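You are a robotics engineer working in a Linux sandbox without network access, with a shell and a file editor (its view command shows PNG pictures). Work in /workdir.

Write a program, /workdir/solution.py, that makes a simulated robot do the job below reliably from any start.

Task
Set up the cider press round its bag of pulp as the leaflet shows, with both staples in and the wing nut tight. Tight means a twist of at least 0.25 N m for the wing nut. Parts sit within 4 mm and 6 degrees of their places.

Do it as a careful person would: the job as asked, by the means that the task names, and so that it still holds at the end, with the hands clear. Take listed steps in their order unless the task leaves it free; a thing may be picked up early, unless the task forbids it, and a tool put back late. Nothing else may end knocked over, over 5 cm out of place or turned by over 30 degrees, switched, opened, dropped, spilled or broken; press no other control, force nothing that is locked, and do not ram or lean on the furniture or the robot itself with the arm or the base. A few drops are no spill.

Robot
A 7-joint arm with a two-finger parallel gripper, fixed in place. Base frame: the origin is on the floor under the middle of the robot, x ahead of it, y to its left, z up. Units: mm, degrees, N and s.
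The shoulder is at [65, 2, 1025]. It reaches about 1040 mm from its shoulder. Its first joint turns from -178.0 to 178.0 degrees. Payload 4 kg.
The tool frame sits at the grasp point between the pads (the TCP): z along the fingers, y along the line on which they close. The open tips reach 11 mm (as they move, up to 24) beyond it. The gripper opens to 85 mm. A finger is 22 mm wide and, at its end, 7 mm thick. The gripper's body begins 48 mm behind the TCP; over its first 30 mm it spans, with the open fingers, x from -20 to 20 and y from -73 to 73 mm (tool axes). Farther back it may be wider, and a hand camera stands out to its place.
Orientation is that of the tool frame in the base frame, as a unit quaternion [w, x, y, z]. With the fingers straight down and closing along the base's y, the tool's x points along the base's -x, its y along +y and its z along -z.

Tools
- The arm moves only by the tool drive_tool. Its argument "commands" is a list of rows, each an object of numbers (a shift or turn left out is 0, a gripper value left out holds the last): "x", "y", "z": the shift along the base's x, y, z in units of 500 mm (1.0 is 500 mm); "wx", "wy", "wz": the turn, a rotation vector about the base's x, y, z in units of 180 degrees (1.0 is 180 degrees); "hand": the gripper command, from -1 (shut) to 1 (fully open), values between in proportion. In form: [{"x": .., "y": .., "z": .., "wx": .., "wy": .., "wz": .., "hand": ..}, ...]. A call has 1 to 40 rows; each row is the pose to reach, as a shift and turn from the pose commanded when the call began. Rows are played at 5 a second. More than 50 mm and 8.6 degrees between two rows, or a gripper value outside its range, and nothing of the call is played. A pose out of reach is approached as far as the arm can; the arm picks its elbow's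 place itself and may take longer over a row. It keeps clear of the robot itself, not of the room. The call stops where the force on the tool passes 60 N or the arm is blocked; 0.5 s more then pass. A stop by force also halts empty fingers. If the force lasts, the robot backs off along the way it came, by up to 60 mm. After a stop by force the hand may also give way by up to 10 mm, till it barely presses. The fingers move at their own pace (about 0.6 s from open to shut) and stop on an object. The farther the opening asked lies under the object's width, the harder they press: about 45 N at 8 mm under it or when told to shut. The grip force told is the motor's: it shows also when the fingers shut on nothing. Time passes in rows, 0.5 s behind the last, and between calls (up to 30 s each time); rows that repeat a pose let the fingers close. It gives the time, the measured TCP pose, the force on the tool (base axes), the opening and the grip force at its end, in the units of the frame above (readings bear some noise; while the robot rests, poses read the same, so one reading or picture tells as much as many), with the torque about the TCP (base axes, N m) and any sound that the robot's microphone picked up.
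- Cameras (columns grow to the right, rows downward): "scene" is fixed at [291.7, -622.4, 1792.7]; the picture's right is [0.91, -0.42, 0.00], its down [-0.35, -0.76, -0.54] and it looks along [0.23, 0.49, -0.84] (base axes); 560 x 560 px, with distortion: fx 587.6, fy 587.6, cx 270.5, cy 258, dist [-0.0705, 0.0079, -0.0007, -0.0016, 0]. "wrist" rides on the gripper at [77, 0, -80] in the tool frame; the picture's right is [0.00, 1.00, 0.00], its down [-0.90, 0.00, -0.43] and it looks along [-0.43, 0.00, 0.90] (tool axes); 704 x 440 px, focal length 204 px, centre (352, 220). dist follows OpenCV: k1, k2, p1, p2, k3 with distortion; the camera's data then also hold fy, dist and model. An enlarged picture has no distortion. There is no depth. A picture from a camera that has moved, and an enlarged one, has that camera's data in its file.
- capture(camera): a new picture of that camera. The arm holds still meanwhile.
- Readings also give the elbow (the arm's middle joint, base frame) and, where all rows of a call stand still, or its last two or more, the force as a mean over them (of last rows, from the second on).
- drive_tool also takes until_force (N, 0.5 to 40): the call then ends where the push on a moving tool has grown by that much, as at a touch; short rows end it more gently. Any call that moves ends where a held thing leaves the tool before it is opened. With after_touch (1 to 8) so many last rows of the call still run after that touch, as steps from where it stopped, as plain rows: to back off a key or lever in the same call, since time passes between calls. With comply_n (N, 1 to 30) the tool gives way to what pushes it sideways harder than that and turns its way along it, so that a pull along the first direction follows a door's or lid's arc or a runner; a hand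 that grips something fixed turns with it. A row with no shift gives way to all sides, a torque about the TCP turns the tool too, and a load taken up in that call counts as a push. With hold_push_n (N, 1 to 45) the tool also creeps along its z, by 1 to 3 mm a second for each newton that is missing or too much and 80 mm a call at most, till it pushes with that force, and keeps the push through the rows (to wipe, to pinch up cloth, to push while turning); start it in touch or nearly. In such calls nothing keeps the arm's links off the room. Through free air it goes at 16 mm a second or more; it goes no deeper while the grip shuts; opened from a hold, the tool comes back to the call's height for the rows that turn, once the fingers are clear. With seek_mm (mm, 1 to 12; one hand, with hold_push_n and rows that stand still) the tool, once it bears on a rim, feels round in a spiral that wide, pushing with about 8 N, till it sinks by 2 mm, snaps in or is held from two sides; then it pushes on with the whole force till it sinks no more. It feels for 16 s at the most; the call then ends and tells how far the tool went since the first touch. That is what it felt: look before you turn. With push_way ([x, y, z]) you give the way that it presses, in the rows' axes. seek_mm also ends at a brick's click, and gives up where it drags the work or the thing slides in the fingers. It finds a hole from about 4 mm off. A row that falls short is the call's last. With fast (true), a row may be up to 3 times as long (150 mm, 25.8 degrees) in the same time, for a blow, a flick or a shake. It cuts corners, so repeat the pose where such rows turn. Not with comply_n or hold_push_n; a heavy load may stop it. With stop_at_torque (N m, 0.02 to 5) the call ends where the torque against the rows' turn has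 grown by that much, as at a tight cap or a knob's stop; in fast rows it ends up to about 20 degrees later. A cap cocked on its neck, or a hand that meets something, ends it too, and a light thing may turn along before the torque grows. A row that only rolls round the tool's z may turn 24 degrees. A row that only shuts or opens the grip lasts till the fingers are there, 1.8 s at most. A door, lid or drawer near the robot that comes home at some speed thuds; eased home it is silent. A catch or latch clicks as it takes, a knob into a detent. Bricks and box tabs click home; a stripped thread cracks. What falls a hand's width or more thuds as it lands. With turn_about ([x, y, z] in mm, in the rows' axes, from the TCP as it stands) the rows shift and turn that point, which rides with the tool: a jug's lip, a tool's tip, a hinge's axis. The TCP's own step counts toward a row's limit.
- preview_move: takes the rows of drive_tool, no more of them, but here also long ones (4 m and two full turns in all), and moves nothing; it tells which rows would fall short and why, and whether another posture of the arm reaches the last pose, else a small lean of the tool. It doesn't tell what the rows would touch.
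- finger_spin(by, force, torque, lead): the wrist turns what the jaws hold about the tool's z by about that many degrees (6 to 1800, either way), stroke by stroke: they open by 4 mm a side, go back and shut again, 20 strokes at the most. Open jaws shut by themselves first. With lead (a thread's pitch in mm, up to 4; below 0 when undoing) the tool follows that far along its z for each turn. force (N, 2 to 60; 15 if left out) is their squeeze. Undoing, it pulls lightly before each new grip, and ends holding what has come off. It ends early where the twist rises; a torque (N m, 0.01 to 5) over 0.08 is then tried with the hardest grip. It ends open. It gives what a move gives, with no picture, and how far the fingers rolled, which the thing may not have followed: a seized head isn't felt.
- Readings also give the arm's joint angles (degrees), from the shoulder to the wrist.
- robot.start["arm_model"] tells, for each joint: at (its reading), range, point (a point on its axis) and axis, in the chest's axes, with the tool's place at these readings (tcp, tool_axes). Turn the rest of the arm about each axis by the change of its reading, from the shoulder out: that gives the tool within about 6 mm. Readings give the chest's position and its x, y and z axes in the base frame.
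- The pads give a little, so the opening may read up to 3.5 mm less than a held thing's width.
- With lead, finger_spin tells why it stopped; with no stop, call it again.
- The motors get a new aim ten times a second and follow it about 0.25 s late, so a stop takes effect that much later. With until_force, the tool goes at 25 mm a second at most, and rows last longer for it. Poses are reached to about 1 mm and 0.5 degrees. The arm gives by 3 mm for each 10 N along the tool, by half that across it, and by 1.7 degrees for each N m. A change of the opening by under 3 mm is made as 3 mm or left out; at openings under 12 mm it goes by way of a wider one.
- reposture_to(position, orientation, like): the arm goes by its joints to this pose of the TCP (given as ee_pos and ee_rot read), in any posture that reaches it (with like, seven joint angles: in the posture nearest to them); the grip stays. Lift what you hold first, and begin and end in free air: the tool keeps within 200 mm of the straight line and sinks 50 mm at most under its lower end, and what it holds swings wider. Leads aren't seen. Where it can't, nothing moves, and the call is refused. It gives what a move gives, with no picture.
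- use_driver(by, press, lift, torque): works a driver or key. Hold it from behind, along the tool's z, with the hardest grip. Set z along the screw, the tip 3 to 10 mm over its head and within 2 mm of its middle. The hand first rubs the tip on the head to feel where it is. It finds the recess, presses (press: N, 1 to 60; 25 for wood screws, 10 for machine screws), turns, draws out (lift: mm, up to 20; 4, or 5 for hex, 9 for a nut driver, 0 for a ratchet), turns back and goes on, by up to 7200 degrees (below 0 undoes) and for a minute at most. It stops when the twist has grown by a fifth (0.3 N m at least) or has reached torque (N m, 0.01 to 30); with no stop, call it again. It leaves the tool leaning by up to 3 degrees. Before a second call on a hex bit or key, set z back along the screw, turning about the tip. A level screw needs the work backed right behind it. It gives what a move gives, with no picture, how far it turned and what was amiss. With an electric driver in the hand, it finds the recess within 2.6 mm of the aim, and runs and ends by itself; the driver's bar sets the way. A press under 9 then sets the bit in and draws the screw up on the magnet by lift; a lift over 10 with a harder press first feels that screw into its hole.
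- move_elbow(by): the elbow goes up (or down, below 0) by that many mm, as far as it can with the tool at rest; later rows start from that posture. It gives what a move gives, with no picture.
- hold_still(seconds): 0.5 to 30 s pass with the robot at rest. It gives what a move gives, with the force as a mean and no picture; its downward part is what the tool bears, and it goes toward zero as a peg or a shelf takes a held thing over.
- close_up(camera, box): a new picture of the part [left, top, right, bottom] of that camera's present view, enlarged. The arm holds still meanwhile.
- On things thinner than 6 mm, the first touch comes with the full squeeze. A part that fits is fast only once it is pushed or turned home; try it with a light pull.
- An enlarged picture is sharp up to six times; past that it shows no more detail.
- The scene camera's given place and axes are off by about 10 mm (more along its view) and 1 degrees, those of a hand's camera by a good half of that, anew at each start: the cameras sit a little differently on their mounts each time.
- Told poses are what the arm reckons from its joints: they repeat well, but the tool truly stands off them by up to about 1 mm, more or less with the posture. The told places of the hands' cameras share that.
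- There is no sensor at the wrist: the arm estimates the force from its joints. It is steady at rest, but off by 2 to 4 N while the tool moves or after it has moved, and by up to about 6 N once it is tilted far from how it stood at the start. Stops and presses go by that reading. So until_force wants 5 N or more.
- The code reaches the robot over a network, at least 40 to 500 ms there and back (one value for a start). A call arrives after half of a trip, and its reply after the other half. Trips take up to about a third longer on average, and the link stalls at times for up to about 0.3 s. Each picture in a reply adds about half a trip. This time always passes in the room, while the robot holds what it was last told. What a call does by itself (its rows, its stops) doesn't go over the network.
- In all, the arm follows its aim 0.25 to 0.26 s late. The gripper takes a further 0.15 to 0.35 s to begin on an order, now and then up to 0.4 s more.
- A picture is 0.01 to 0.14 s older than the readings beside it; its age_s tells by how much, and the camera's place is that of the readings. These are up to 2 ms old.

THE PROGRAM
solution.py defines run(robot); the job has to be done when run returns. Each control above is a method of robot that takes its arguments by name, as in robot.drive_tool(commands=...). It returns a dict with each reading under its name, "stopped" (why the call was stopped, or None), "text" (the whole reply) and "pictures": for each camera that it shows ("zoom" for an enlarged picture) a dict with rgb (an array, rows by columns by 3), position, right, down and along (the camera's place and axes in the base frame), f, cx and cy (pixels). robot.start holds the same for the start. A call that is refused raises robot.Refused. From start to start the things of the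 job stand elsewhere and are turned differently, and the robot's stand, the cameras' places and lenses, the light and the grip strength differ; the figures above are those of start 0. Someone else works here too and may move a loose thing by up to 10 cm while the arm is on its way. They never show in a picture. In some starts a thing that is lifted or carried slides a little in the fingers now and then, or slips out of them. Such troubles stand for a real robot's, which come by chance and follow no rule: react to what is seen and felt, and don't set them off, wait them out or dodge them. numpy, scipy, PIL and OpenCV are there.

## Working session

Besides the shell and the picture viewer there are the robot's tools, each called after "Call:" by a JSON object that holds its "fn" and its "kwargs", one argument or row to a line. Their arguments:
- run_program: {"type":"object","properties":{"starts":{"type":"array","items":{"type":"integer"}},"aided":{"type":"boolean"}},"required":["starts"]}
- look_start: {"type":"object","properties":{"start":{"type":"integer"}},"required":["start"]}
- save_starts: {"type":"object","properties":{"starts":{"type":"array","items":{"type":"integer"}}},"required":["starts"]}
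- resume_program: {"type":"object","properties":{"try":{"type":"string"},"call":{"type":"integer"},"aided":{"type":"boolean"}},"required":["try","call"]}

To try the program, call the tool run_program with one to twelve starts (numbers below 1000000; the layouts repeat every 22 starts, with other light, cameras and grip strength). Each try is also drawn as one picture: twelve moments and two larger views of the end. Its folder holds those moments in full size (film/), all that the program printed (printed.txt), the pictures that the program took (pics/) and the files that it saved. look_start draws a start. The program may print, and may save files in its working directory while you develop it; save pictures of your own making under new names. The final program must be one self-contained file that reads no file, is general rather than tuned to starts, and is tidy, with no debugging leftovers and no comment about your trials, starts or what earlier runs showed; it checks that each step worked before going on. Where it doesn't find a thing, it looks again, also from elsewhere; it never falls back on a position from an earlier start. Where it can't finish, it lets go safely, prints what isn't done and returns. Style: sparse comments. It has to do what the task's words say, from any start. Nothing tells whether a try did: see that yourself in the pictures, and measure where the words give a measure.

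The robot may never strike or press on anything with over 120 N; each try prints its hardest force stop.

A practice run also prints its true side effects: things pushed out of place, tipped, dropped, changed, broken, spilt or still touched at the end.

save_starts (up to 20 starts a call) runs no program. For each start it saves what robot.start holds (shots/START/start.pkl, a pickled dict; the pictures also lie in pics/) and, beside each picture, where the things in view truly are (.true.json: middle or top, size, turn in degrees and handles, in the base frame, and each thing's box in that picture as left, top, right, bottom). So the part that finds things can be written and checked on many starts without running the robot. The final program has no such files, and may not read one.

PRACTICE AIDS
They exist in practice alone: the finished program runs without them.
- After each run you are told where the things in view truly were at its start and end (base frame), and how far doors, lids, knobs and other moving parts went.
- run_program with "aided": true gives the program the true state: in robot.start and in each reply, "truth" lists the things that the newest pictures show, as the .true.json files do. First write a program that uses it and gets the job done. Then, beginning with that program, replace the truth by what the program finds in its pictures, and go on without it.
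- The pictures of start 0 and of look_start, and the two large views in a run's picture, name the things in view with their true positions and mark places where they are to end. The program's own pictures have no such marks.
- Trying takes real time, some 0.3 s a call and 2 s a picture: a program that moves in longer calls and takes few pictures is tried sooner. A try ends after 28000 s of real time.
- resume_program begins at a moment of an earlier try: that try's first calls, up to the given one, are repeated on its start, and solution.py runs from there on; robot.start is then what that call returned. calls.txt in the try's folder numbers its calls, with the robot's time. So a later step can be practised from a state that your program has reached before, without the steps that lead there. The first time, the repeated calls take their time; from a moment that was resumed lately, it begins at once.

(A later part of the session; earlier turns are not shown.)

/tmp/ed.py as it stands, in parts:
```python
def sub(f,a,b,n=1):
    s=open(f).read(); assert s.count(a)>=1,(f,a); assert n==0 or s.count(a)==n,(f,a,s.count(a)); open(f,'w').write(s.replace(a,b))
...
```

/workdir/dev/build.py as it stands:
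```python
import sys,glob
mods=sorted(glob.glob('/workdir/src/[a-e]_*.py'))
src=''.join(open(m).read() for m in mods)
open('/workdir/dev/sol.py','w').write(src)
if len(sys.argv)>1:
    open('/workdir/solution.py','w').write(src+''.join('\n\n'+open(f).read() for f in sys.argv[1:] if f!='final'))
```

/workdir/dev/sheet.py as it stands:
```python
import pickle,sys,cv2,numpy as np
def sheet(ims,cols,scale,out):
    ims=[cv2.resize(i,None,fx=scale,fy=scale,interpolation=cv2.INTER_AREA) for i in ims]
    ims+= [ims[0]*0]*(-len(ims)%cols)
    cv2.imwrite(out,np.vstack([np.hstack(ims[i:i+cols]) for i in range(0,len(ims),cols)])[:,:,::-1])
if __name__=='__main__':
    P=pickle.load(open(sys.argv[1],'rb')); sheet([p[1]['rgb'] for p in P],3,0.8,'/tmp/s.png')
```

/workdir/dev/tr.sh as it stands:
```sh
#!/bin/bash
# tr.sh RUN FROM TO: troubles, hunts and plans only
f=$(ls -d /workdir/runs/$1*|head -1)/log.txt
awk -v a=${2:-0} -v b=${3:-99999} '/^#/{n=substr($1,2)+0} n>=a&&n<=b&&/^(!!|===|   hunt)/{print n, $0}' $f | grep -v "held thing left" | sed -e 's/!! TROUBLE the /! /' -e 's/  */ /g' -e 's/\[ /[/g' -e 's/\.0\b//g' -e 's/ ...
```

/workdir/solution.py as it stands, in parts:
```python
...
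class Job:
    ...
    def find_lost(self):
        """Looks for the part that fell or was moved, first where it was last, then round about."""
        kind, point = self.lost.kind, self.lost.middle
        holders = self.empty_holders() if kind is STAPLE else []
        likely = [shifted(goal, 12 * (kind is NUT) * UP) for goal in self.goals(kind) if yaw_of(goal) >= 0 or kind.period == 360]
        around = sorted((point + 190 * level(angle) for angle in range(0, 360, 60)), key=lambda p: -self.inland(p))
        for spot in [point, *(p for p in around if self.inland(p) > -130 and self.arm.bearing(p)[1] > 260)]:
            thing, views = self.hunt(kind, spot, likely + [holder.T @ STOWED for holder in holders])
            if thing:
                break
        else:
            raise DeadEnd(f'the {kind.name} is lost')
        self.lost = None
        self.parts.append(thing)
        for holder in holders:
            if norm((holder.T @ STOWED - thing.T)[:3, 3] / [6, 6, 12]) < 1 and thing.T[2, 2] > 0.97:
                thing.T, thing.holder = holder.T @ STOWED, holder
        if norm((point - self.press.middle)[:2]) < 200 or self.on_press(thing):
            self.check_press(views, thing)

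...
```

```bash
cd /workdir/dev; cat hook.py inject.py; cat show.py; bash tr.sh 022_start2 | tail -30; python3 show.py 022_start2 59 60 61 62
```

```text
import pickle as _pk, time as _tm, traceback as _tb, sys as _sys
_LINES = []; _print0 = print
def print(*a):
    _LINES.append(' '.join(map(str, a)))
np.set_printoptions(suppress=True, precision=1, linewidth=200)
_LOG = []; _JOB = []; _TRUTH = []
_KN = {'basket half': HALF, 'locking staple': STAPLE, 'half lid': LID, 'notched block': NOTCHED, 'plain block': PLAIN, 'pressure plate': PLATE, 'wing nut': NUT}
def _who():
    return '/'.join(f.name for f in _tb.extract_stack()[:-2] if f.name in Job.__dict__ and f.name not in ('look', '_w'))[-40:]
def _state():
    j = _JOB[0]
    return [(t.kind.name, t.T.copy()) for t in j.others() if t is not None]
class _Robot:
    def __init__(s, r): s._r = r; s.start = r.start; s.Refused = r.Refused; s.n = 0
    def __getattr__(s, name):
        def call(**kw):
            if _LOG and _LOG[-1][3] is None: _LOG[-1][3] = _state(); _LOG[-1][2] = _JOB[0].mount
            rep = getattr(s._r, name)(**kw); s.n += 1
            if rep.get('pictures'):
                pic = dict(list(rep['pictures'].values())[0])
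                _LOG.append([pic, _JOB[0].arm.gap, None, None, f'{s.n} {_who()}', rep.get('truth')])
                print(f'#{s.n} pic{len(_LOG) - 1} {_who()}')
            else:
                extra = {k: v for k, v in kw.items() if k not in ('commands', 'position', 'orientation', 'like')}
                lines = [l for l in rep['text'].split('\n') if not any(l.startswith(k) for k in ('time', 'ee_', 'contact_f', 'torque', 'finger_gap', 'gripper_f', 'joint a', 'elbow', 'chest', 'truth', 'joints allow', 'stopped in'))]
                print(f"#{s.n} t{rep['time']:.0f} {_who()} n{len(kw.get('commands', []))} {extra or ''} p{np.array(rep['ee_pos'])} F{np.array(rep['contact_force'])} M{rep['torque']} gap {rep['finger_gap']} gf {rep['gripper_force']} q{np.array(rep['joint angles']).round().astype(int)} {(rep['stopped'] or '')[:110]} {' '.join(lines)[:300]}")
            return rep
        return call
_fit0 = fit
def fit(thing, views, others=(), freedom=ON_TABLE, axes=np.eye(3)):
    T0 = thing.T; m0 = thing.middle; q = _fit0(thing, views, others, freedom, axes)
    if _sys._getframe(1).f_code.co_name not in ('best', 'face_press', 'find_pads', 'settle'):
        print(f'   fit {thing.kind.name} {q:.2f} moved {(thing.middle - m0) @ axes} {rotvec(thing.T @ inv(T0)) @ axes} at {thing.middle} yaw {yaw_of(thing.T):.1f} tilt {angle_between(thing.T[:3, 2], UP):.1f}')
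    return q
_drift0 = drift
def drift(*a):
    d = _drift0(*a); print('   drift', d); return d
_plan0 = plan
def plan(arm, thing, *a):
    t = _tm.process_time(); r = _plan0(arm, thing, *a)
    print(f'   plan {thing.kind.name} {thing.middle} cost {r[0]:.2f}', r[1] and (r[1].T[:3, 3], r[1].opening, arm.polar(thing.T @ r[1].T), arm.polar(r[2] @ r[1].T)), f'{_tm.process_time() - t:.1f}s'); return r
_best0 = Search.best
def _best(s, kind, *a, **k):
    r = _best0(s, kind, *a, **k); print(f'   search {kind.name} {r[0]:.2f}', r[1] and (r[1].middle, round(yaw_of(r[1].T), 1))); return r
Search.best = _best
_hb0 = Hunt.candidates
def _tru(kind):
    return [(t['centre'], t['yaw'], t.get('tilt')) for t in (_LOG[-1][5] or []) if _KN.get(t['name']) is kind]
def _hb(s, kind, *a):
    t = _tm.process_time(); r = _hb0(s, kind, *a)
    print(f'   hunt {kind.name}', '; '.join(f'{q:.2f} {x.middle.round()} lie {x.lie}' for q, x in sorted(r, key=lambda f: -f[0])[:3]), f'{_tm.process_time() - t:.0f}s', 'TRUE', _tru(kind)); return r
Hunt.candidates = _hb
_init0 = Job.__init__
def _init(s, robot):
    _JOB[:] = [s]; _init0(s, robot)
Job.__init__ = _init
_tinit = Trouble.__init__
def _ti(s, *a):
    print('!! TROUBLE', *a); _tinit(s, *a)
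Trouble.__init__ = _ti
_run0 = run
def run(robot):
    _LOG.clear(); _LINES.clear(); t = _tm.process_time()
    try:
        _run0(_Robot(robot))
    except Exception:
        print('!! CRASH', _tb.format_exc()[-700:])
    finally:
        if _LOG and _LOG[-1][3] is None: _LOG[-1][3] = _state(); _LOG[-1][2] = _JOB[0].mount
        for e in _LOG: e[0]['rgb'] = cv2.imencode('.jpg', e[0]['rgb'], [1, 97])[1]
        _pk.dump(_LOG, open('log.pkl', 'wb'))
        j = _JOB[0]
        print('mount', j.mount[:3, 3], rotvec(j.mount), 'press', j.press and (j.press.T[:3, 3], yaw_of(j.press.T)), 'cpu', round(_tm.process_time() - t))
        open('log.txt', 'w').write('\n'.join(_LINES) + '\n')
        n = 0; out = []
        for l in _LINES:
            if l.startswith('#'): n = l.split()[0]
            if l.startswith(('!!', 'Stopped')) and 'held thing left' not in l and 'INJECT' not in l: out.append(f"{n} {l.replace('!! TROUBLE the ', '')[:(48, 700)['CRASH' in l]]}")
        _print0("; ".join([o for o in out if "CRASH" in o] if "_drill" in globals() else out[:6] + out[6:][-2:]), f'[{len(out)} troubles]')
_P = {STAPLE: 0.7, NUT: 0.7, HALF: 0.15}
_ARMED = [None]; _DROPS = {}
_grasp0, _play0 = Job.grasp, Arm.play
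def _grasp(s, thing, grip):
    _grasp0(s, thing, grip)
    if not hasattr(s, 'rng'): s.rng = np.random.default_rng(int(s.press.T[0, 3] * 1000) % 100000); _DROPS.clear()
    key = thing.kind.name, len(s.placed(thing.kind))
    _ARMED[0] = None
    if key not in _DROPS:
        _DROPS[key] = 0
        if s.rng.random() < _P.get(thing.kind, 0.35): _ARMED[0] = int(s.rng.integers(4, 26))
def _play(a, poses, gap=None, **options):
    j = _JOB[0]
    if _ARMED[0] is None or not j.held or options or gap is not None:
        return _play0(a, poses, gap, **options)
    if _ARMED[0] >= len(poses):
        _ARMED[0] -= len(poses); return _play0(a, poses)
    k, _ARMED[0] = _ARMED[0], None
    poses = (poses + poses[-1:] * 4)[:k + 4]
    rows = [dict(zip(('x', 'y', 'z', 'wx', 'wy', 'wz'), np.r_[(T[:3, 3] - a.T[:3, 3]) / 500, rotvec(T @ inv(a.T)) / 180].tolist())) for T in poses]
    rows[k]['hand'] = float(np.clip((j.grip.width + 14) / 42.5 - 1, -1, 1))
    a.call('drive_tool', commands=rows); print('!! INJECT', j.held.kind.name, 'at', a.T[:3, 3].round())
    a.stopped = 'the held thing left the tool'; return a.stopped
Job.grasp, Arm.play = _grasp, _play
from sol import *
from sheet import sheet
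import pickle,sys,glob
KINDS={k.name:k for k in (PRESS,HOLDER,LEAFLET,HALF,STAPLE,LID,NOTCHED,PLAIN,PLATE,NUT)}
def load(run):
    L=pickle.load(open(glob.glob(f'/workdir/runs/{run}*/log.pkl')[0],'rb'))
    for e in L:
        if e[0]['rgb'].ndim<3: e[0]['rgb']=cv2.imdecode(e[0]['rgb'],1)
    return L
def entry(e):
    return View(e[0],e[1],e[2]),[Thing(KINDS[n],T) for n,T in e[3]]
if __name__=='__main__':
    L=load(sys.argv[1]); ims=[]; raw='raw' in sys.argv; ks=[int(a) for a in sys.argv[2:] if a!='raw']
    for k in ks:
        v,things=entry(L[k]); im=v.rgb.copy()
        for t in [] if raw else things:
            m=Match(t.kind.shape,t.T,v,1.0,[o for o in things if o is not t])
            for uv,met in zip(v.project(m.points),m.met): cv2.circle(im,tuple(int(round(a)) for a in uv),1,(0,255,0) if met else (255,0,255),-1)
        cv2.putText(im,f'{k}: {L[k][4]}',(5,20),0,.6,(255,255,0),2); ims.append(im)
    sheet(ims,*((3,.7) if len(ks)>4 else (2,.9) if len(ks)>1 else (1,1.3)),'/tmp/s.png')
67 !! INJECT staple at [497 179 857]
67 ! staple left the fingers
75 hunt staple 0.38 [613 81 816] lie 0; 0.31 [621 70 898] lie 0; 0.24 [411 120 747] lie 1 3s TRUE [([497, -180, 772], -90, 0), ([498, 181, 772], -90, 0)]
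75 hunt staple 0.35 [499 180 799] lie 0; 0.30 [619 67 894] lie 0; 0.25 [413 58 754] lie 1 9s TRUE [([497, -180, 772], -90, 0), ([498, 181, 772], -90, 0)]
103 ! staple is not where it was
111 hunt staple 0.38 [604 80 874] lie 1; 0.34 [623 70 895] lie 0; 0.32 [622 78 892] lie 0 2s TRUE [([497, -180, 772], -90, 0), ([498, 181, 772], -90, 0)]
111 hunt staple 0.40 [628 67 882] lie 0; 0.40 [629 67 882] lie 0; 0.27 [412 59 749] lie 1 8s TRUE [([497, -180, 772], -90, 0), ([498, 181, 772], -90, 0)]
142 !! INJECT staple at [634 -85 957]
142 ! staple left the fingers
150 hunt staple 0.34 [544 0 884] lie 1; 0.30 [578 -65 867] lie 1; 0.28 [595 -71 859] lie 1 3s TRUE [([578, -81, 788], -37, 90), ([525, -1, 870], 90, 0)]
150 hunt staple 0.64 [576 -72 777] lie 0; 0.51 [585 -84 773] lie 0; 0.50 [585 -84 773] lie 0 8s TRUE [([578, -81, 788], -37, 90), ([525, -1, 870], 90, 0)]
156 ! staple is out of reach
```

View /tmp/s.png

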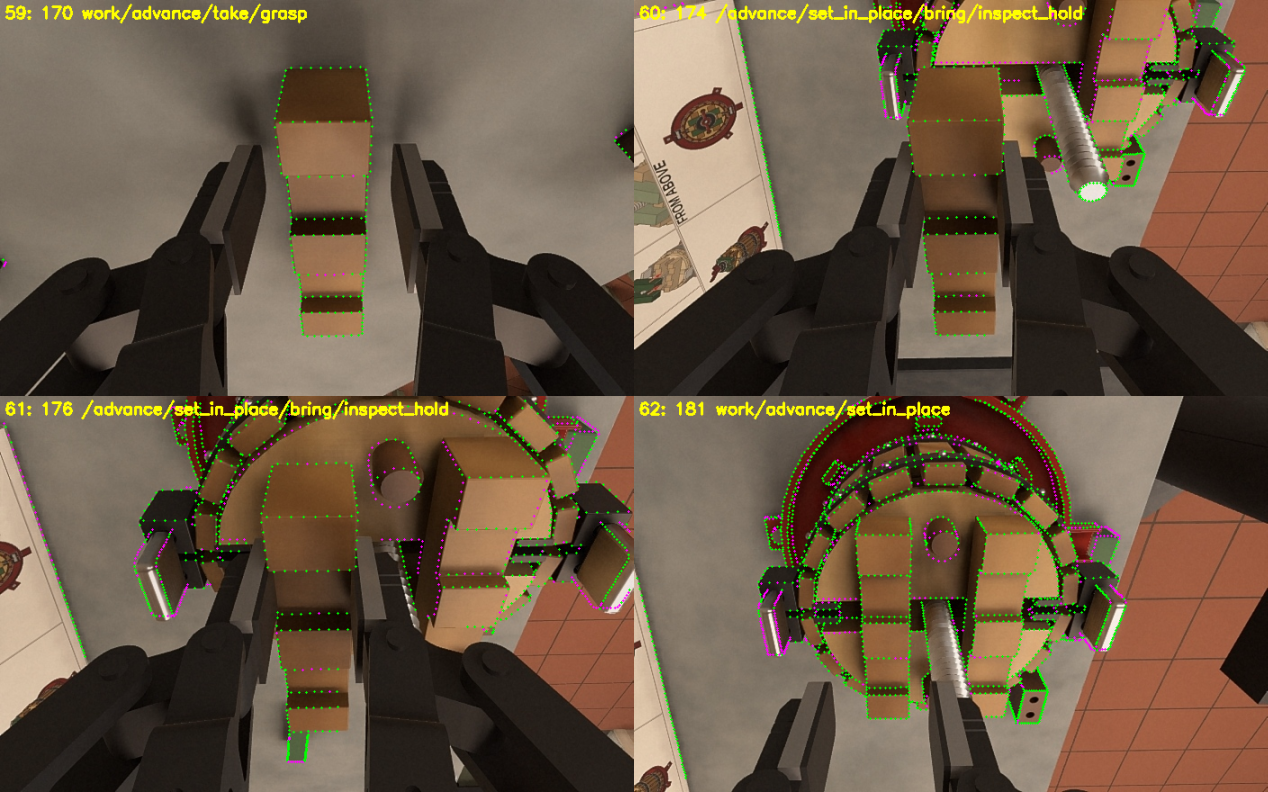

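```bash
cd /workdir/dev; sed -i "s#glob.glob(f'/workdir/runs/{run}\*/log.pkl')\[0\]#sorted(glob.glob(f'/workdir/runs/{run}*/log.pkl'),key=len)[0]#" show.py; python3 show.py 022_start2 56 59 60 61 raw; cat st.py; cat t_hunt.py
```

```text
from show import *
np.set_printoptions(suppress=True,precision=1,linewidth=160)
class R: pass
def state(run,k):
    L=load(run); s=int(glob.glob(f'/workdir/runs/{run}*')[0].split('start')[1])%22
    r=R(); r.start=pickle.load(open(f'../shots/{s}/start.pkl','rb')); j=Job(r)
    v,th=entry(L[k]); j.press=th[0]; j.mount=L[k][2]
    j.fixtures=[t for t in th if t.kind in (HOLDER,LEAFLET)]; j.parts=[t for t in th[1:] if t not in j.fixtures]
    for t in j.parts:
        if j.on_press(t): t.place=j.place_of(t)
        for h in j.fixtures:
            if t.kind is STAPLE and h.kind is HOLDER and norm((h.T@STOWED-t.T)[:3,3])<3: t.holder=h
    j.trodden=[t.middle[:2] for t in entry(L[16])[1]+th if t.kind is not LEAFLET]
    return j,L
from show import *
import time
np.set_printoptions(suppress=True,precision=1,linewidth=160)
KN={'half':HALF,'staple':STAPLE,'lid':LID,'notched':NOTCHED,'plain':PLAIN,'plate':PLATE,'nut':NUT}
L=load(sys.argv[1]); kind=KN[sys.argv[2]]
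for k in map(int,sys.argv[3:]):
    vs=[entry(L[i])[0] for i in range(k,k+3)]; known=entry(L[k+2])[1]; table=known[0].T[2,3]
    v=vs[0]; ray=v.T[:3,:3]@np.r_[(v.size/2-v.centre)/v.f,1]; c=v.eye+ray*(table-v.eye[2])/ray[2]
    h=Hunt(vs,c,known); print(k,c,[(t['centre'],t['tilt']) for t in L[k][5] or [] if sys.argv[2] in t['name']])
    for tilts in ([(0,0,0)],[(25,0,0),(-25,0,0),(0,25,0),(0,-25,0)]):
        t=time.time(); r=sorted(h.candidates(kind,tilts),key=lambda f:-f[0])
        print('   ','; '.join(f'{q:.2f} {x.middle.round()} lie {x.lie} {np.degrees(np.arccos(x.rest_axes()[...,2].max())):.0f}' for q,x in r[:4]),f'{time.time()-t:.0f}s')
    pickle.dump([(x.kind.name,x.T) for q,x in r[:4]],open('/tmp/c.pkl','wb'))
```

View /tmp/s.png

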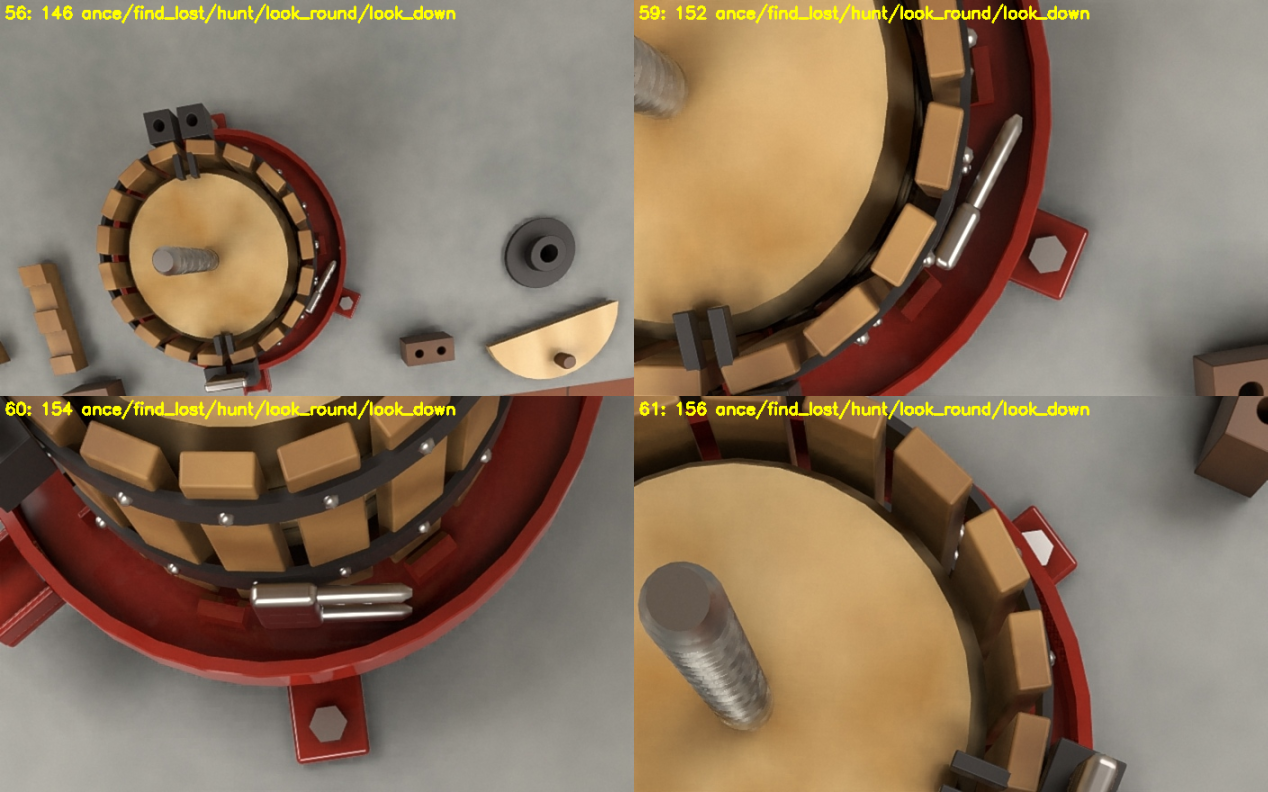

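```bash
cd /workdir/dev; cat v.sh; W=200 bash v.sh 022_start2 67 120 | cut -c1-190 | grep -v "^#.*go\b" | head -90
```

```text
#!/bin/bash
# v.sh RUN FROM [TO]: short view of a run's prints
f=$(ls -d /workdir/runs/$1*|head -1)/log.txt
awk -v a=${2:-0} -v b=${3:-99999} '/^#/{n=substr($1,2)+0} n>=a&&n<=b' $f | sed -e 's/fit_part.//' -e 's/np.float64//g' -e 's/array//g' -e "s/until_force/uf/" -e 's/ mean force.*//' -e 's/stopped in row/STOP/' -e 's/the force on the tool changed.*/touch/' -e 's/  */ /g' -e 's/\[ /[/g' | cut -c1-${W:-210}
!! INJECT staple at [497. 179. 857.]
!! TROUBLE the arm was stopped on its way (the held thing left the tool)
!! TROUBLE the staple left the fingers
#68 t168 work/back_off n4 p[496.5 179.5 856.4] F[0. 1.9 -1. ] M[-0.28, -0.09, 0.06] gap 26.1 gf 0.1 q[15 35 -10 97 7 49 62] 
#69 t171 work/back_off n9 p[497.5 179.3 926.5] F[0.9 1. -2.6] M[-0.21, 0.2, 0.09] gap 26.1 gf 0.2 q[14 29 -12 91 6 60 63] 
#71 pic27 ance/find_lost/hunt/look_round/look_down
#73 pic28 ance/find_lost/hunt/look_round/look_down
#75 pic29 ance/find_lost/hunt/look_round/look_down
 fit notched block 0.90 moved [-0. -0. -0.] [-0. -0. 0.1] at [550.5 328.8 753.3] yaw 98.6 tilt 0.0
 fit notched block 0.92 moved [0.1 0. 0. ] [0. -0. -0.1] at [584. 199.8 753.4] yaw 0.7 tilt 0.0
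 fit staple 0.41 moved [0.8 -2.6 0.6] [0.1 2.2 0.3] at [525.6 -3.8 871.1] yaw 90.4 tilt 2.2
 fit staple 0.55 moved [0.3 -0. 0.2] [-0.1 2. 2.5] at [497.3 179.2 772.7] yaw 92.5 tilt 1.9
 hunt staple 0.38 [613. 81. 816.] lie 0; 0.31 [621. 70. 898.] lie 0; 0.24 [411. 120. 747.] lie 1 3s TRUE [([497.0, -180.0, 772.0], -90.0, 0), ([498.0, 181.0, 772.0], -90.0, 0)]
 hunt staple 0.35 [499. 180. 799.] lie 0; 0.30 [619. 67. 894.] lie 0; 0.25 [413. 58. 754.] lie 1 9s TRUE [([497.0, -180.0, 772.0], -90.0, 0), ([498.0, 181.0, 772.0], -90.0, 0)]
#77 pic30 ance/find_lost/hunt/look_round/look_down
#79 pic31 ance/find_lost/hunt/look_round/look_down
#81 pic32 ance/find_lost/hunt/look_round/look_down
 fit staple 0.56 moved [-0.6 2.8 -2.4] [3.9 1.2 -0.7] at [496.7 182. 770.4] yaw 91.8 tilt 4.9
#83 pic33 ance/find_lost/hunt/look_round/look_down
#85 pic34 ance/find_lost/hunt/look_round/look_down
#87 pic35 ance/find_lost/hunt/look_round/look_down
 fit staple 0.39 moved [4. 1.5 0.5] [-1.9 0.1 0.9] at [528.8 0.3 871. ] yaw 91.0 tilt 1.9
#88 t224 /hunt/look_round/look_down/travel/unwind n0 {'by': 250} p[474.8 137.9 1154.3] F[-0.1 1.3 -0.1] M[-0.12, 0.07, 0.05] gap 26.1 gf 0.0 q[45 20 21 67 14 98 -84] out of reach, approached
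#90 pic36 ance/find_lost/hunt/look_round/look_down
#92 pic37 ance/find_lost/hunt/look_round/look_down
#94 pic38 ance/find_lost/hunt/look_round/look_down
 fit staple 0.38 moved [-2.1 -4.5 4.1] [-0.3 0.4 1.3] at [610.8 76.2 819.8] yaw -7.3 tilt 20.6
#96 pic39 ance/find_lost/hunt/look_round/look_down
#98 pic40 ance/find_lost/hunt/look_round/look_down
#100 pic41 ance/find_lost/hunt/look_round/look_down
 fit staple 0.61 moved [-3. -0.3 -5.9] [2.7 2.4 0.4] at [495.7 179.7 792.7] yaw -90.6 tilt 9.9
 plan staple [497.2 -180.7 772.5] cost 1.04 (([0. , 0. , 29.3]), 26, ([-22.5, 473. , 805.6, 0. , -0. , -67.5]), ([-0.1, 464.7, 903.6, 0. , -0. , 90.2])) 0.1s
 plan staple [495.7 179.7 792.7] cost 0.81 (([2. , 0. , 29.2]), 26, ([22.8, 467.9, 825.5, -2.9, -6.9, 67.5]), ([-0.4, 464.7, 903.5, 6.5, 0. , 90.4])) 0.0s
#101 t253 work/advance/take/travel/unwind n0 {'by': 250} p[399.5 289.9 1082.2] F[1. 2.2 0.8] M[-0.14, 0.14, 0.18] gap 26.1 gf 0.1 q[70 21 24 78 12 85 -86] out of reach, approached as far as 
#103 pic42 work/advance/take/grasp
 fit staple 0.33 moved [0.1 -1. -0. ] [-0. 0. -0.] at [495.7 178.8 792.7] yaw -90.6 tilt 9.9
!! TROUBLE the staple is not where it was
#104 t261 work/back_off n4 p[478.5 182.1 919.6] F[1.3 0.5 0.5] M[0.01, 0.26, 0.18] gap 26.1 gf 0.0 q[26 23 0 103 5 47 61] 
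#105 t264 work/back_off n9 p[469.7 182.5 989.1] F[1.3 1.8 -0.5] M[-0.13, 0.13, 0.06] gap 26.1 gf 0.0 q[26 17 -1 97 5 59 61] 
#107 pic43 ance/find_lost/hunt/look_round/look_down
#109 pic44 ance/find_lost/hunt/look_round/look_down
#111 pic45 ance/find_lost/hunt/look_round/look_down
 fit notched block 0.91 moved [-0. -0.1 -0. ] [-0. -0. -0.] at [550.4 328.7 753.3] yaw 98.6 tilt 0.0
 fit notched block 0.92 moved [-0.1 -0. 0. ] [0. 0. -0.] at [583.9 199.8 753.4] yaw 0.7 tilt 0.0
 fit staple 0.37 moved [3.5 0.7 -0.1] [-0.2 0.4 4.2] at [528.4 -0.4 870.4] yaw 94.3 tilt 0.4
 fit staple 0.56 moved [0.4 0.6 -1.2] [-0.2 1.7 1.3] at [497.4 179.9 771.3] yaw 91.3 tilt 1.7
 hunt staple 0.38 [604. 80. 874.] lie 1; 0.34 [623. 70. 895.] lie 0; 0.32 [622. 78. 892.] lie 0 2s TRUE [([497.0, -180.0, 772.0], -90.0, 0), ([498.0, 181.0, 772.0], -90.0, 0)]
 hunt staple 0.40 [628. 67. 882.] lie 0; 0.40 [629. 67. 882.] lie 0; 0.27 [412. 59. 749.] lie 1 8s TRUE [([497.0, -180.0, 772.0], -90.0, 0), ([498.0, 181.0, 772.0], -90.0, 0)]
#113 pic46 ance/find_lost/hunt/look_round/look_down
#115 pic47 ance/find_lost/hunt/look_round/look_down
#117 pic48 ance/find_lost/hunt/look_round/look_down
 fit staple 0.64 moved [1.3 2.5 -0.6] [2.5 -3.2 -0.5] at [498.6 182.4 770.7] yaw 90.9 tilt 2.8
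 plan staple [497.2 -180.7 772.5] cost 1.04 (([0. , 0. , 29.3]), 26, ([-22.5, 473. , 805.6, 0. , -0. , -67.5]), ([-0.1, 464.7, 903.6, 0. , -0. , 90.2])) 0.1s
 plan staple [497. 179.3 772.5] cost 1.04 (([0. , 0. , 29.3]), 26, ([22.3, 472.2, 805.6, -0. , -0. , 67.7]), ([-0.1, 464.7, 903.6, 0. , -0. , -89.8])) 0.1s
#119 pic49 work/advance/take/grasp
 fit staple holder 0.87 moved [-0.1 -0.1 -0. ] [-0. -0. 0.2] at [497. 179.2 758.3] yaw 90.2 tilt 0.0
```

```bash
cd /workdir/dev; cat /tmp/ed.py; cp -r ../src ../src_bak5; python3 - <<'E'
exec(open('/tmp/ed.py').read())
sub(E,"/ [6, 6, 12]) < 1 and thing.T[2, 2] > 0.97","/ [7, 7, 26]) < 1 and thing.T[2, 2] > 0.97")
E
python3 build.py hook.py; tail -3 ../solution.py | cut -c1-150
```

```text
def sub(f,a,b,n=1):
    s=open(f).read(); assert s.count(a)>=1,(f,a); assert n==0 or s.count(a)==n,(f,a,s.count(a)); open(f,'w').write(s.replace(a,b))
A='/workdir/src/a_geo.py'; B='/workdir/src/b_parts.py'; D='/workdir/src/d_arm.py'; E='/workdir/src/e_job.py'; C='/workdir/src/c_see.py'
            if l.startswith('#'): n = l.split()[0]
            if l.startswith(('!!', 'Stopped')) and 'held thing left' not in l and 'INJECT' not in l: out.append(f"{n} {l.replace('!! TROUBLE the ', ''
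        _print0("; ".join([o for o in out if "CRASH" in o] if "_drill" in globals() else out[:6] + out[6:][-2:]), f'[{len(out)} troubles]')
```

Call:
{"fn": "run_program", "kwargs": {
  "starts": [9,14,40,41,42,43,45,47,51,55,57,59],
  "aided": true
}}

```text
start 9: the program ran to its end; ended at 1659 s after 674 calls; force stops 0; side effects: none; picture: runs/023_start9/film.png
truly, at the start (base frame, mm): basket half middle [730.0, -129.0, 791.0], turned 57.0 degrees; locking staple middle [497.0, -180.0, 772.0], turned -90.0 degrees; half lid middle [598.0, -295.0, 757.0], turned -82.0 degrees; notched block middle [533.0, 389.0, 753.0], turned -148.0 degrees; plain block middle [751.0, 357.0, 752.0], turned -61.0 degrees; basket half middle [662.0, 164.0, 791.0], turned 83.0 degrees; locking staple middle [497.0, 180.0, 772.0], turned -90.0 degrees; half lid middle [522.0, -420.0, 757.0], turned -78.0 degrees; notched block middle [570.0, 286.0, 753.0], turned -156.0 degrees; plain block middle [678.0, 330.0, 752.0], turned -92.0 degrees; pressure plate middle [562.0, -517.0, 751.0], turned -83.0 degrees; wing nut middle [829.0, -276.0, 758.0], turned -134.0 degrees
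truly, at the end (base frame, mm): basket half middle [616.0, -41.0, 823.0], turned -90.0 degrees; locking staple middle [525.0, 1.0, 870.0], turned 91.0 degrees; half lid middle [615.0, -40.0, 879.0], turned -90.0 degrees; notched block middle [587.0, -2.0, 891.0], turned 90.0 degrees; plain block middle [751.0, 357.0, 752.0], turned -61.0 degrees; basket half middle [616.0, 41.0, 823.0], turned 89.0 degrees; locking staple middle [705.0, 0.0, 870.0], turned -89.0 degrees; half lid middle [615.0, 39.0, 879.0], turned 90.0 degrees; notched block middle [575.0, 277.0, 752.0], turned -139.0 degrees; plain block middle [676.0, 330.0, 752.0], turned -95.0 degrees; pressure plate middle [562.0, -517.0, 751.0], turned -83.0 degrees; wing nut middle [829.0, -276.0, 758.0], turned -134.0 degrees; leaflet middle [943.0, 265.0, 873.0], turned -95.0 degrees
#50 basket half is not in its place; #76 basket half left the fingers; #158 staple left the fingers; #211 half lid left the fingers; #284 notched block left the fingers; #307 notched block left the fingers; #671 arm fell short of its goal; #674 Stopped: the arm fell short of its goal. Not fit [18 troubles]

start 14: the program ran to its end; ended at 1006 s after 384 calls; force stops 0; side effects: none; picture: runs/023_start14/film.png
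truly, at the start (base frame, mm): basket half middle [632.0, 485.0, 791.0], turned 26.0 degrees; locking staple middle [408.0, 224.0, 772.0], turned -45.0 degrees; half lid middle [542.0, 224.0, 757.0], turned -75.0 degrees; notched block middle [373.0, 597.0, 753.0], turned -115.0 degrees; plain block middle [90.0, 479.0, 752.0], turned 134.0 degrees; basket half middle [59.0, 698.0, 791.0], turned -152.0 degrees; locking staple middle [153.0, 479.0, 772.0], turned -45.0 degrees; half lid middle [590.0, 50.0, 757.0], turned -86.0 degrees; notched block middle [202.0, 808.0, 753.0], turned 156.0 degrees; plain block middle [214.0, 554.0, 752.0], turned -64.0 degrees; pressure plate middle [653.0, 290.0, 751.0], turned 136.0 degrees; wing nut middle [694.0, 148.0, 758.0], turned -15.0 degrees
truly, at the end (base frame, mm): basket half middle [393.0, 405.0, 823.0], turned -45.0 degrees; locking staple middle [428.0, 499.0, 870.0], turned 134.0 degrees; half lid middle [393.0, 408.0, 879.0], turned -45.0 degrees; notched block middle [385.0, 455.0, 891.0], turned -45.0 degrees; plain block middle [382.0, 419.0, 910.0], turned 46.0 degrees; basket half middle [336.0, 464.0, 823.0], turned 135.0 degrees; locking staple middle [301.0, 370.0, 870.0], turned -46.0 degrees; half lid middle [336.0, 463.0, 879.0], turned 134.0 degrees; notched block middle [345.0, 415.0, 891.0], turned -45.0 degrees; plain block middle [349.0, 453.0, 910.0], turned -134.0 degrees; pressure plate middle [365.0, 435.0, 933.0], turned 39.0 degrees; wing nut middle [364.0, 435.0, 962.0], turned -1.0 degrees
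#114 half lid is not in its place; #197 notched block left the fingers [2 troubles]

start 40: the program ran to its end; ended at 901 s after 304 calls; force stops 0; side effects: none; picture: runs/023_start40/film.png
truly, at the start (base frame, mm): basket half middle [715.0, -150.0, 791.0], turned 90.0 degrees; locking staple middle [447.0, -180.0, 772.0], turned -90.0 degrees; half lid middle [481.0, -264.0, 757.0], turned -72.0 degrees; notched block middle [449.0, 444.0, 753.0], turned 177.0 degrees; plain block middle [625.0, 408.0, 752.0], turned 160.0 degrees; basket half middle [650.0, 156.0, 791.0], turned 75.0 degrees; locking staple middle [447.0, 180.0, 772.0], turned -90.0 degrees; half lid middle [657.0, -444.0, 757.0], turned -98.0 degrees; notched block middle [501.0, 243.0, 753.0], turned -87.0 degrees; plain block middle [742.0, 276.0, 752.0], turned 170.0 degrees; pressure plate middle [527.0, -397.0, 751.0], turned -157.0 degrees; wing nut middle [727.0, 60.0, 758.0], turned -177.0 degrees
truly, at the end (base frame, mm): basket half middle [565.0, -41.0, 823.0], turned -90.0 degrees; locking staple middle [476.0, -1.0, 870.0], turned -92.0 degrees; half lid middle [565.0, -39.0, 879.0], turned -90.0 degrees; notched block middle [537.0, 0.0, 891.0], turned 89.0 degrees; plain block middle [565.0, -24.0, 910.0], turned 179.0 degrees; basket half middle [566.0, 40.0, 823.0], turned 90.0 degrees; locking staple middle [656.0, 0.0, 870.0], turned 89.0 degrees; half lid middle [565.0, 39.0, 879.0], turned 90.0 degrees; notched block middle [593.0, -1.0, 891.0], turned 89.0 degrees; plain block middle [566.0, 23.0, 910.0], turned 179.0 degrees; pressure plate middle [565.0, 0.0, 933.0], turned 113.0 degrees; wing nut middle [565.0, 0.0, 962.0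], turned 136.0 degrees
 [0 troubles]

start 41: the program ran to its end; ended at 874 s after 375 calls; force stops 0; side effects: none; picture: runs/023_start41/film.png
truly, at the start (base frame, mm): basket half middle [665.0, -217.0, 791.0], turned -21.0 degrees; locking staple middle [397.0, -230.0, 772.0], turned -90.0 degrees; half lid middle [510.0, -249.0, 757.0], turned 6.0 degrees; notched block middle [353.0, 224.0, 753.0], turned -101.0 degrees; plain block middle [382.0, 56.0, 752.0], turned 43.0 degrees; basket half middle [543.0, 115.0, 791.0], turned 86.0 degrees; locking staple middle [397.0, 130.0, 772.0], turned -90.0 degrees; half lid middle [448.0, -459.0, 757.0], turned 115.0 degrees; notched block middle [432.0, 289.0, 753.0], turned 57.0 degrees; plain block middle [544.0, 289.0, 752.0], turned 141.0 degrees; pressure plate middle [604.0, -431.0, 751.0], turned 112.0 degrees; wing nut middle [387.0, -327.0, 758.0], turned -72.0 degrees
truly, at the end (base frame, mm): basket half middle [515.0, -91.0, 823.0], turned -90.0 degrees; locking staple middle [426.0, -50.0, 870.0], turned -89.0 degrees; half lid middle [515.0, -11.0, 879.0], turned 89.0 degrees; notched block middle [544.0, -50.0, 891.0], turned 90.0 degrees; plain block middle [517.0, -75.0, 910.0], turned 0.0 degrees; basket half middle [515.0, -10.0, 823.0], turned 90.0 degrees; locking staple middle [605.0, -51.0, 870.0], turned -89.0 degrees; half lid middle [516.0, -90.0, 879.0], turned -90.0 degrees; notched block middle [487.0, -50.0, 891.0], turned -90.0 degrees; plain block middle [517.0, -26.0, 910.0], turned -180.0 degrees; pressure plate middle [515.0, -50.0, 933.0], turned 22.0 degrees; wing nut middle [515.0, -50.0, 962.0], turned -55.0 degrees
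 [0 troubles]

start 42: the program ran to its end; ended at 909 s after 317 calls; force stops 0; side effects: none; picture: runs/023_start42/film.png
truly, at the start (base frame, mm): basket half middle [633.0, -164.0, 791.0], turned -49.0 degrees; locking staple middle [447.0, -180.0, 772.0], turned -90.0 degrees; half lid middle [446.0, -258.0, 757.0], turned -94.0 degrees; notched block middle [443.0, 339.0, 753.0], turned 80.0 degrees; plain block middle [420.0, 50.0, 752.0], turned 85.0 degrees; basket half middle [657.0, 172.0, 791.0], turned 90.0 degrees; locking staple middle [447.0, 180.0, 772.0], turned -90.0 degrees; half lid middle [508.0, -402.0, 757.0], turned 0.0 degrees; notched block middle [525.0, 282.0, 753.0], turned -54.0 degrees; plain block middle [634.0, 451.0, 752.0], turned -95.0 degrees; pressure plate middle [623.0, -441.0, 751.0], turned -19.0 degrees; wing nut middle [802.0, -330.0, 758.0], turned -121.0 degrees
truly, at the end (base frame, mm): basket half middle [565.0, -41.0, 823.0], turned -90.0 degrees; locking staple middle [476.0, 0.0, 870.0], turned 90.0 degrees; half lid middle [565.0, -39.0, 879.0], turned -90.0 degrees; notched block middle [537.0, -1.0, 891.0], turned 90.0 degrees; plain block middle [567.0, -24.0, 910.0], turned 1.0 degrees; basket half middle [565.0, 40.0, 823.0], turned 90.0 degrees; locking staple middle [654.0, 0.0, 870.0], turned -90.0 degrees; half lid middle [566.0, 39.0, 879.0], turned 90.0 degrees; notched block middle [594.0, -1.0, 891.0], turned 90.0 degrees; plain block middle [565.0, 23.0, 910.0], turned -179.0 degrees; pressure plate middle [564.0, 0.0, 933.0], turned -112.0 degrees; wing nut middle [565.0, 0.0, 962.0], turned -34.0 degrees
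 [0 troubles]

start 43: the program ran to its end; ended at 819 s after 308 calls; force stops 0; side effects: none; picture: runs/023_start43/film.png
truly, at the start (base frame, mm): basket half middle [715.0, -41.0, 791.0], turned -118.0 degrees; locking staple middle [447.0, -80.0, 772.0], turned -90.0 degrees; half lid middle [405.0, 114.0, 757.0], turned -159.0 degrees; notched block middle [416.0, 500.0, 753.0], turned 100.0 degrees; plain block middle [508.0, 450.0, 752.0], turned -82.0 degrees; basket half middle [641.0, 260.0, 791.0], turned -100.0 degrees; locking staple middle [447.0, 280.0, 772.0], turned -90.0 degrees; half lid middle [491.0, -281.0, 757.0], turned 19.0 degrees; notched block middle [490.0, 325.0, 753.0], turned -85.0 degrees; plain block middle [581.0, 462.0, 752.0], turned 82.0 degrees; pressure plate middle [675.0, -217.0, 751.0], turned 149.0 degrees; wing nut middle [665.0, -338.0, 758.0], turned -144.0 degrees
truly, at the end (base frame, mm): basket half middle [565.0, 59.0, 823.0], turned -90.0 degrees; locking staple middle [655.0, 100.0, 870.0], turned 90.0 degrees; half lid middle [566.0, 138.0, 879.0], turned 90.0 degrees; notched block middle [538.0, 100.0, 891.0], turned 90.0 degrees; plain block middle [565.0, 76.0, 910.0], turned -180.0 degrees; basket half middle [565.0, 141.0, 823.0], turned 90.0 degrees; locking staple middle [475.0, 100.0, 870.0], turned -89.0 degrees; half lid middle [565.0, 61.0, 879.0], turned -90.0 degrees; notched block middle [593.0, 100.0, 891.0], turned -90.0 degrees; plain block middle [565.0, 124.0, 910.0], turned 0.0 degrees; pressure plate middle [565.0, 101.0, 933.0], turned 47.0 degrees; wing nut middle [565.0, 100.0, 962.0], turned -44.0 degrees
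 [0 troubles]

start 45: the program ran to its end; ended at 755 s after 302 calls; force stops 0; side effects: none; picture: runs/023_start45/film.png
truly, at the start (base frame, mm): basket half middle [627.0, -72.0, 791.0], turned 83.0 degrees; locking staple middle [397.0, -130.0, 772.0], turned -90.0 degrees; half lid middle [412.0, -253.0, 757.0], turned 170.0 degrees; notched block middle [528.0, 492.0, 753.0], turned -14.0 degrees; plain block middle [628.0, 320.0, 752.0], turned 155.0 degrees; basket half middle [582.0, 192.0, 791.0], turned 66.0 degrees; locking staple middle [397.0, 230.0, 772.0], turned -90.0 degrees; half lid middle [671.0, -411.0, 757.0], turned 0.0 degrees; notched block middle [343.0, 170.0, 753.0], turned 92.0 degrees; plain block middle [581.0, 410.0, 752.0], turned -158.0 degrees; pressure plate middle [728.0, -226.0, 751.0], turned 143.0 degrees; wing nut middle [465.0, -429.0, 758.0], turned -163.0 degrees
truly, at the end (base frame, mm): basket half middle [514.0, 10.0, 823.0], turned -90.0 degrees; locking staple middle [605.0, 50.0, 870.0], turned -93.0 degrees; half lid middle [515.0, 10.0, 879.0], turned -90.0 degrees; notched block middle [546.0, 50.0, 891.0], turned 90.0 degrees; plain block middle [516.0, 25.0, 910.0], turned 179.0 degrees; basket half middle [516.0, 90.0, 823.0], turned 90.0 degrees; locking staple middle [425.0, 50.0, 870.0], turned -92.0 degrees; half lid middle [515.0, 89.0, 879.0], turned 89.0 degrees; notched block middle [488.0, 50.0, 891.0], turned 90.0 degrees; plain block middle [515.0, 73.0, 910.0], turned 180.0 degrees; pressure plate middle [515.0, 50.0, 933.0], turned 45.0 degrees; wing nut middle [515.0, 50.0, 962.0], turned -46.0 degrees; leaflet middle [837.0, 269.0, 873.0], turned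 -100.0 degrees
 [0 troubles]

start 47: the program ran to its end; ended at 918 s after 340 calls; force stops 0; side effects: none; picture: runs/023_start47/film.png
truly, at the start (base frame, mm): basket half middle [685.0, -183.0, 791.0], turned 91.0 degrees; locking staple middle [447.0, -180.0, 772.0], turned -90.0 degrees; half lid middle [513.0, -320.0, 757.0], turned -163.0 degrees; notched block middle [497.0, 336.0, 753.0], turned 99.0 degrees; plain block middle [438.0, 309.0, 752.0], turned -85.0 degrees; basket half middle [697.0, 208.0, 791.0], turned 9.0 degrees; locking staple middle [447.0, 180.0, 772.0], turned -90.0 degrees; half lid middle [670.0, -492.0, 757.0], turned -86.0 degrees; notched block middle [595.0, 196.0, 753.0], turned -106.0 degrees; plain block middle [646.0, 424.0, 752.0], turned -71.0 degrees; pressure plate middle [855.0, -204.0, 751.0], turned -68.0 degrees; wing nut middle [702.0, -300.0, 758.0], turned -32.0 degrees
truly, at the end (base frame, mm): basket half middle [566.0, 41.0, 823.0], turned 90.0 degrees; locking staple middle [656.0, 1.0, 870.0], turned -90.0 degrees; half lid middle [566.0, -39.0, 879.0], turned -90.0 degrees; notched block middle [536.0, -1.0, 891.0], turned 90.0 degrees; plain block middle [565.0, 22.0, 910.0], turned -180.0 degrees; basket half middle [566.0, -40.0, 823.0], turned -90.0 degrees; locking staple middle [475.0, 0.0, 870.0], turned -90.0 degrees; half lid middle [565.0, 39.0, 879.0], turned 90.0 degrees; notched block middle [594.0, -1.0, 891.0], turned -90.0 degrees; plain block middle [565.0, -24.0, 910.0], turned 180.0 degrees; pressure plate middle [566.0, 0.0, 933.0], turned 173.0 degrees; wing nut middle [565.0, 0.0, 962.0], turned -32.0 degrees; leaflet middle [891.0, 177.0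, 873.0], turned -93.0 degrees
#32 fingers met something by the basket half; #151 notched block left the fingers [2 troubles]

start 51: the program ran to its end; ended at 852 s after 344 calls; force stops 0; side effects: none; picture: runs/023_start51/film.png
truly, at the start (base frame, mm): basket half middle [719.0, -127.0, 791.0], turned 55.0 degrees; locking staple middle [397.0, -180.0, 772.0], turned -90.0 degrees; half lid middle [517.0, -232.0, 757.0], turned 77.0 degrees; notched block middle [401.0, 329.0, 753.0], turned -78.0 degrees; plain block middle [594.0, 305.0, 752.0], turned 179.0 degrees; basket half middle [585.0, 214.0, 791.0], turned 82.0 degrees; locking staple middle [397.0, 180.0, 772.0], turned -90.0 degrees; half lid middle [408.0, -385.0, 757.0], turned 112.0 degrees; notched block middle [453.0, 320.0, 753.0], turned -90.0 degrees; plain block middle [649.0, 414.0, 752.0], turned 51.0 degrees; pressure plate middle [550.0, -466.0, 751.0], turned 164.0 degrees; wing nut middle [630.0, -347.0, 758.0], turned 58.0 degrees
truly, at the end (base frame, mm): basket half middle [515.0, -41.0, 823.0], turned -90.0 degrees; locking staple middle [605.0, -1.0, 870.0], turned 89.0 degrees; half lid middle [515.0, 39.0, 879.0], turned 90.0 degrees; notched block middle [487.0, -1.0, 891.0], turned -90.0 degrees; plain block middle [517.0, 24.0, 910.0], turned -180.0 degrees; basket half middle [516.0, 41.0, 823.0], turned 90.0 degrees; locking staple middle [426.0, -1.0, 870.0], turned 89.0 degrees; half lid middle [516.0, -41.0, 879.0], turned -90.0 degrees; notched block middle [543.0, 0.0, 891.0], turned 90.0 degrees; plain block middle [516.0, -24.0, 910.0], turned 0.0 degrees; pressure plate middle [516.0, -1.0, 933.0], turned 68.0 degrees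; wing nut middle [515.0, 0.0, 962.0], turned 140.0 degrees
#100 half lid is not where it was [1 troubles]

start 55: the program ran to its end; ended at 823 s after 329 calls; force stops 0; side effects: none; picture: runs/023_start55/film.png
truly, at the start (base frame, mm): basket half middle [696.0, -223.0, 791.0], turned 168.0 degrees; locking staple middle [447.0, -130.0, 772.0], turned -90.0 degrees; half lid middle [715.0, -15.0, 757.0], turned 51.0 degrees; notched block middle [485.0, 270.0, 753.0], turned 87.0 degrees; plain block middle [704.0, 371.0, 752.0], turned -91.0 degrees; basket half middle [668.0, 220.0, 791.0], turned -118.0 degrees; locking staple middle [447.0, 230.0, 772.0], turned -90.0 degrees; half lid middle [517.0, -429.0, 757.0], turned 1.0 degrees; notched block middle [533.0, 491.0, 753.0], turned -105.0 degrees; plain block middle [638.0, 399.0, 752.0], turned -98.0 degrees; pressure plate middle [419.0, -247.0, 751.0], turned -95.0 degrees; wing nut middle [595.0, -442.0, 758.0], turned -85.0 degrees
truly, at the end (base frame, mm): basket half middle [565.0, 9.0, 823.0], turned -90.0 degrees; locking staple middle [655.0, 50.0, 870.0], turned 89.0 degrees; half lid middle [565.0, 89.0, 879.0], turned 89.0 degrees; notched block middle [537.0, 50.0, 891.0], turned 90.0 degrees; plain block middle [565.0, 26.0, 910.0], turned -180.0 degrees; basket half middle [566.0, 90.0, 823.0], turned 90.0 degrees; locking staple middle [475.0, 49.0, 870.0], turned -91.0 degrees; half lid middle [565.0, 11.0, 879.0], turned -90.0 degrees; notched block middle [593.0, 50.0, 891.0], turned -90.0 degrees; plain block middle [565.0, 74.0, 910.0], turned -180.0 degrees; pressure plate middle [565.0, 50.0, 933.0], turned 165.0 degrees; wing nut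 middle [565.0, 50.0, 962.0], turned -38.0 degrees
#163 plain block is not where it was [1 troubles]

start 57: the program ran to its end; ended at 792 s after 331 calls; force stops 0; side effects: none; picture: runs/023_start57/film.png
truly, at the start (base frame, mm): basket half middle [707.0, -194.0, 791.0], turned -72.0 degrees; locking staple middle [497.0, -230.0, 772.0], turned -90.0 degrees; half lid middle [547.0, -342.0, 757.0], turned -77.0 degrees; notched block middle [532.0, 245.0, 753.0], turned 129.0 degrees; plain block middle [642.0, 280.0, 752.0], turned -95.0 degrees; basket half middle [705.0, 62.0, 791.0], turned 59.0 degrees; locking staple middle [497.0, 130.0, 772.0], turned -90.0 degrees; half lid middle [566.0, -499.0, 757.0], turned 167.0 degrees; notched block middle [538.0, 374.0, 753.0], turned -7.0 degrees; plain block middle [719.0, 214.0, 752.0], turned -46.0 degrees; pressure plate middle [743.0, -337.0, 751.0], turned -121.0 degrees; wing nut middle [798.0, -519.0, 758.0], turned 146.0 degrees
truly, at the end (base frame, mm): basket half middle [615.0, -91.0, 823.0], turned -90.0 degrees; locking staple middle [525.0, -50.0, 870.0], turned -91.0 degrees; half lid middle [616.0, -12.0, 879.0], turned 90.0 degrees; notched block middle [643.0, -51.0, 891.0], turned 90.0 degrees; plain block middle [617.0, -26.0, 910.0], turned -180.0 degrees; basket half middle [615.0, -10.0, 823.0], turned 90.0 degrees; locking staple middle [704.0, -50.0, 870.0], turned 90.0 degrees; half lid middle [615.0, -89.0, 879.0], turned -90.0 degrees; notched block middle [587.0, -51.0, 891.0], turned -90.0 degrees; plain block middle [615.0, -74.0, 910.0], turned 0.0 degrees; pressure plate middle [615.0, -50.0, 933.0], turned -84.0 degrees; wing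 nut middle [615.0, -50.0, 962.0], turned 143.0 degrees; leaflet middle [931.0, 147.0, 873.0], turned -92.0 degrees
 [0 troubles]

start 59: the program ran to its end; ended at 1053 s after 414 calls; force stops 0; side effects: none; picture: runs/023_start59/film.png
truly, at the start (base frame, mm): basket half middle [701.0, -177.0, 791.0], turned -12.0 degrees; locking staple middle [497.0, -130.0, 772.0], turned -90.0 degrees; half lid middle [457.0, 28.0, 757.0], turned 147.0 degrees; notched block middle [474.0, 386.0, 753.0], turned 126.0 degrees; plain block middle [698.0, 388.0, 752.0], turned -108.0 degrees; basket half middle [694.0, 207.0, 791.0], turned -59.0 degrees; locking staple middle [497.0, 230.0, 772.0], turned -90.0 degrees; half lid middle [538.0, -469.0, 757.0], turned -36.0 degrees; notched block middle [569.0, 428.0, 753.0], turned -67.0 degrees; plain block middle [503.0, 281.0, 752.0], turned 2.0 degrees; pressure plate middle [509.0, -253.0, 751.0], turned 180.0 degrees; wing nut middle [679.0, -427.0, 758.0], turned -28.0 degrees
truly, at the end (base frame, mm): basket half middle [614.0, 10.0, 823.0], turned -90.0 degrees; locking staple middle [704.0, 50.0, 870.0], turned 89.0 degrees; half lid middle [616.0, 88.0, 879.0], turned 89.0 degrees; notched block middle [643.0, 50.0, 891.0], turned -90.0 degrees; plain block middle [615.0, 26.0, 910.0], turned -180.0 degrees; basket half middle [615.0, 90.0, 823.0], turned 90.0 degrees; locking staple middle [524.0, 50.0, 870.0], turned -90.0 degrees; half lid middle [615.0, 11.0, 879.0], turned -89.0 degrees; notched block middle [587.0, 50.0, 891.0], turned -90.0 degrees; plain block middle [618.0, 75.0, 910.0], turned 0.0 degrees; pressure plate middle [615.0, 49.0, 933.0], turned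 82.0 degrees; wing nut middle [615.0, 50.0, 962.0], turned -46.0 degrees
#49 basket half is not where it was; #253 wing nut left the fingers [2 troubles]
```

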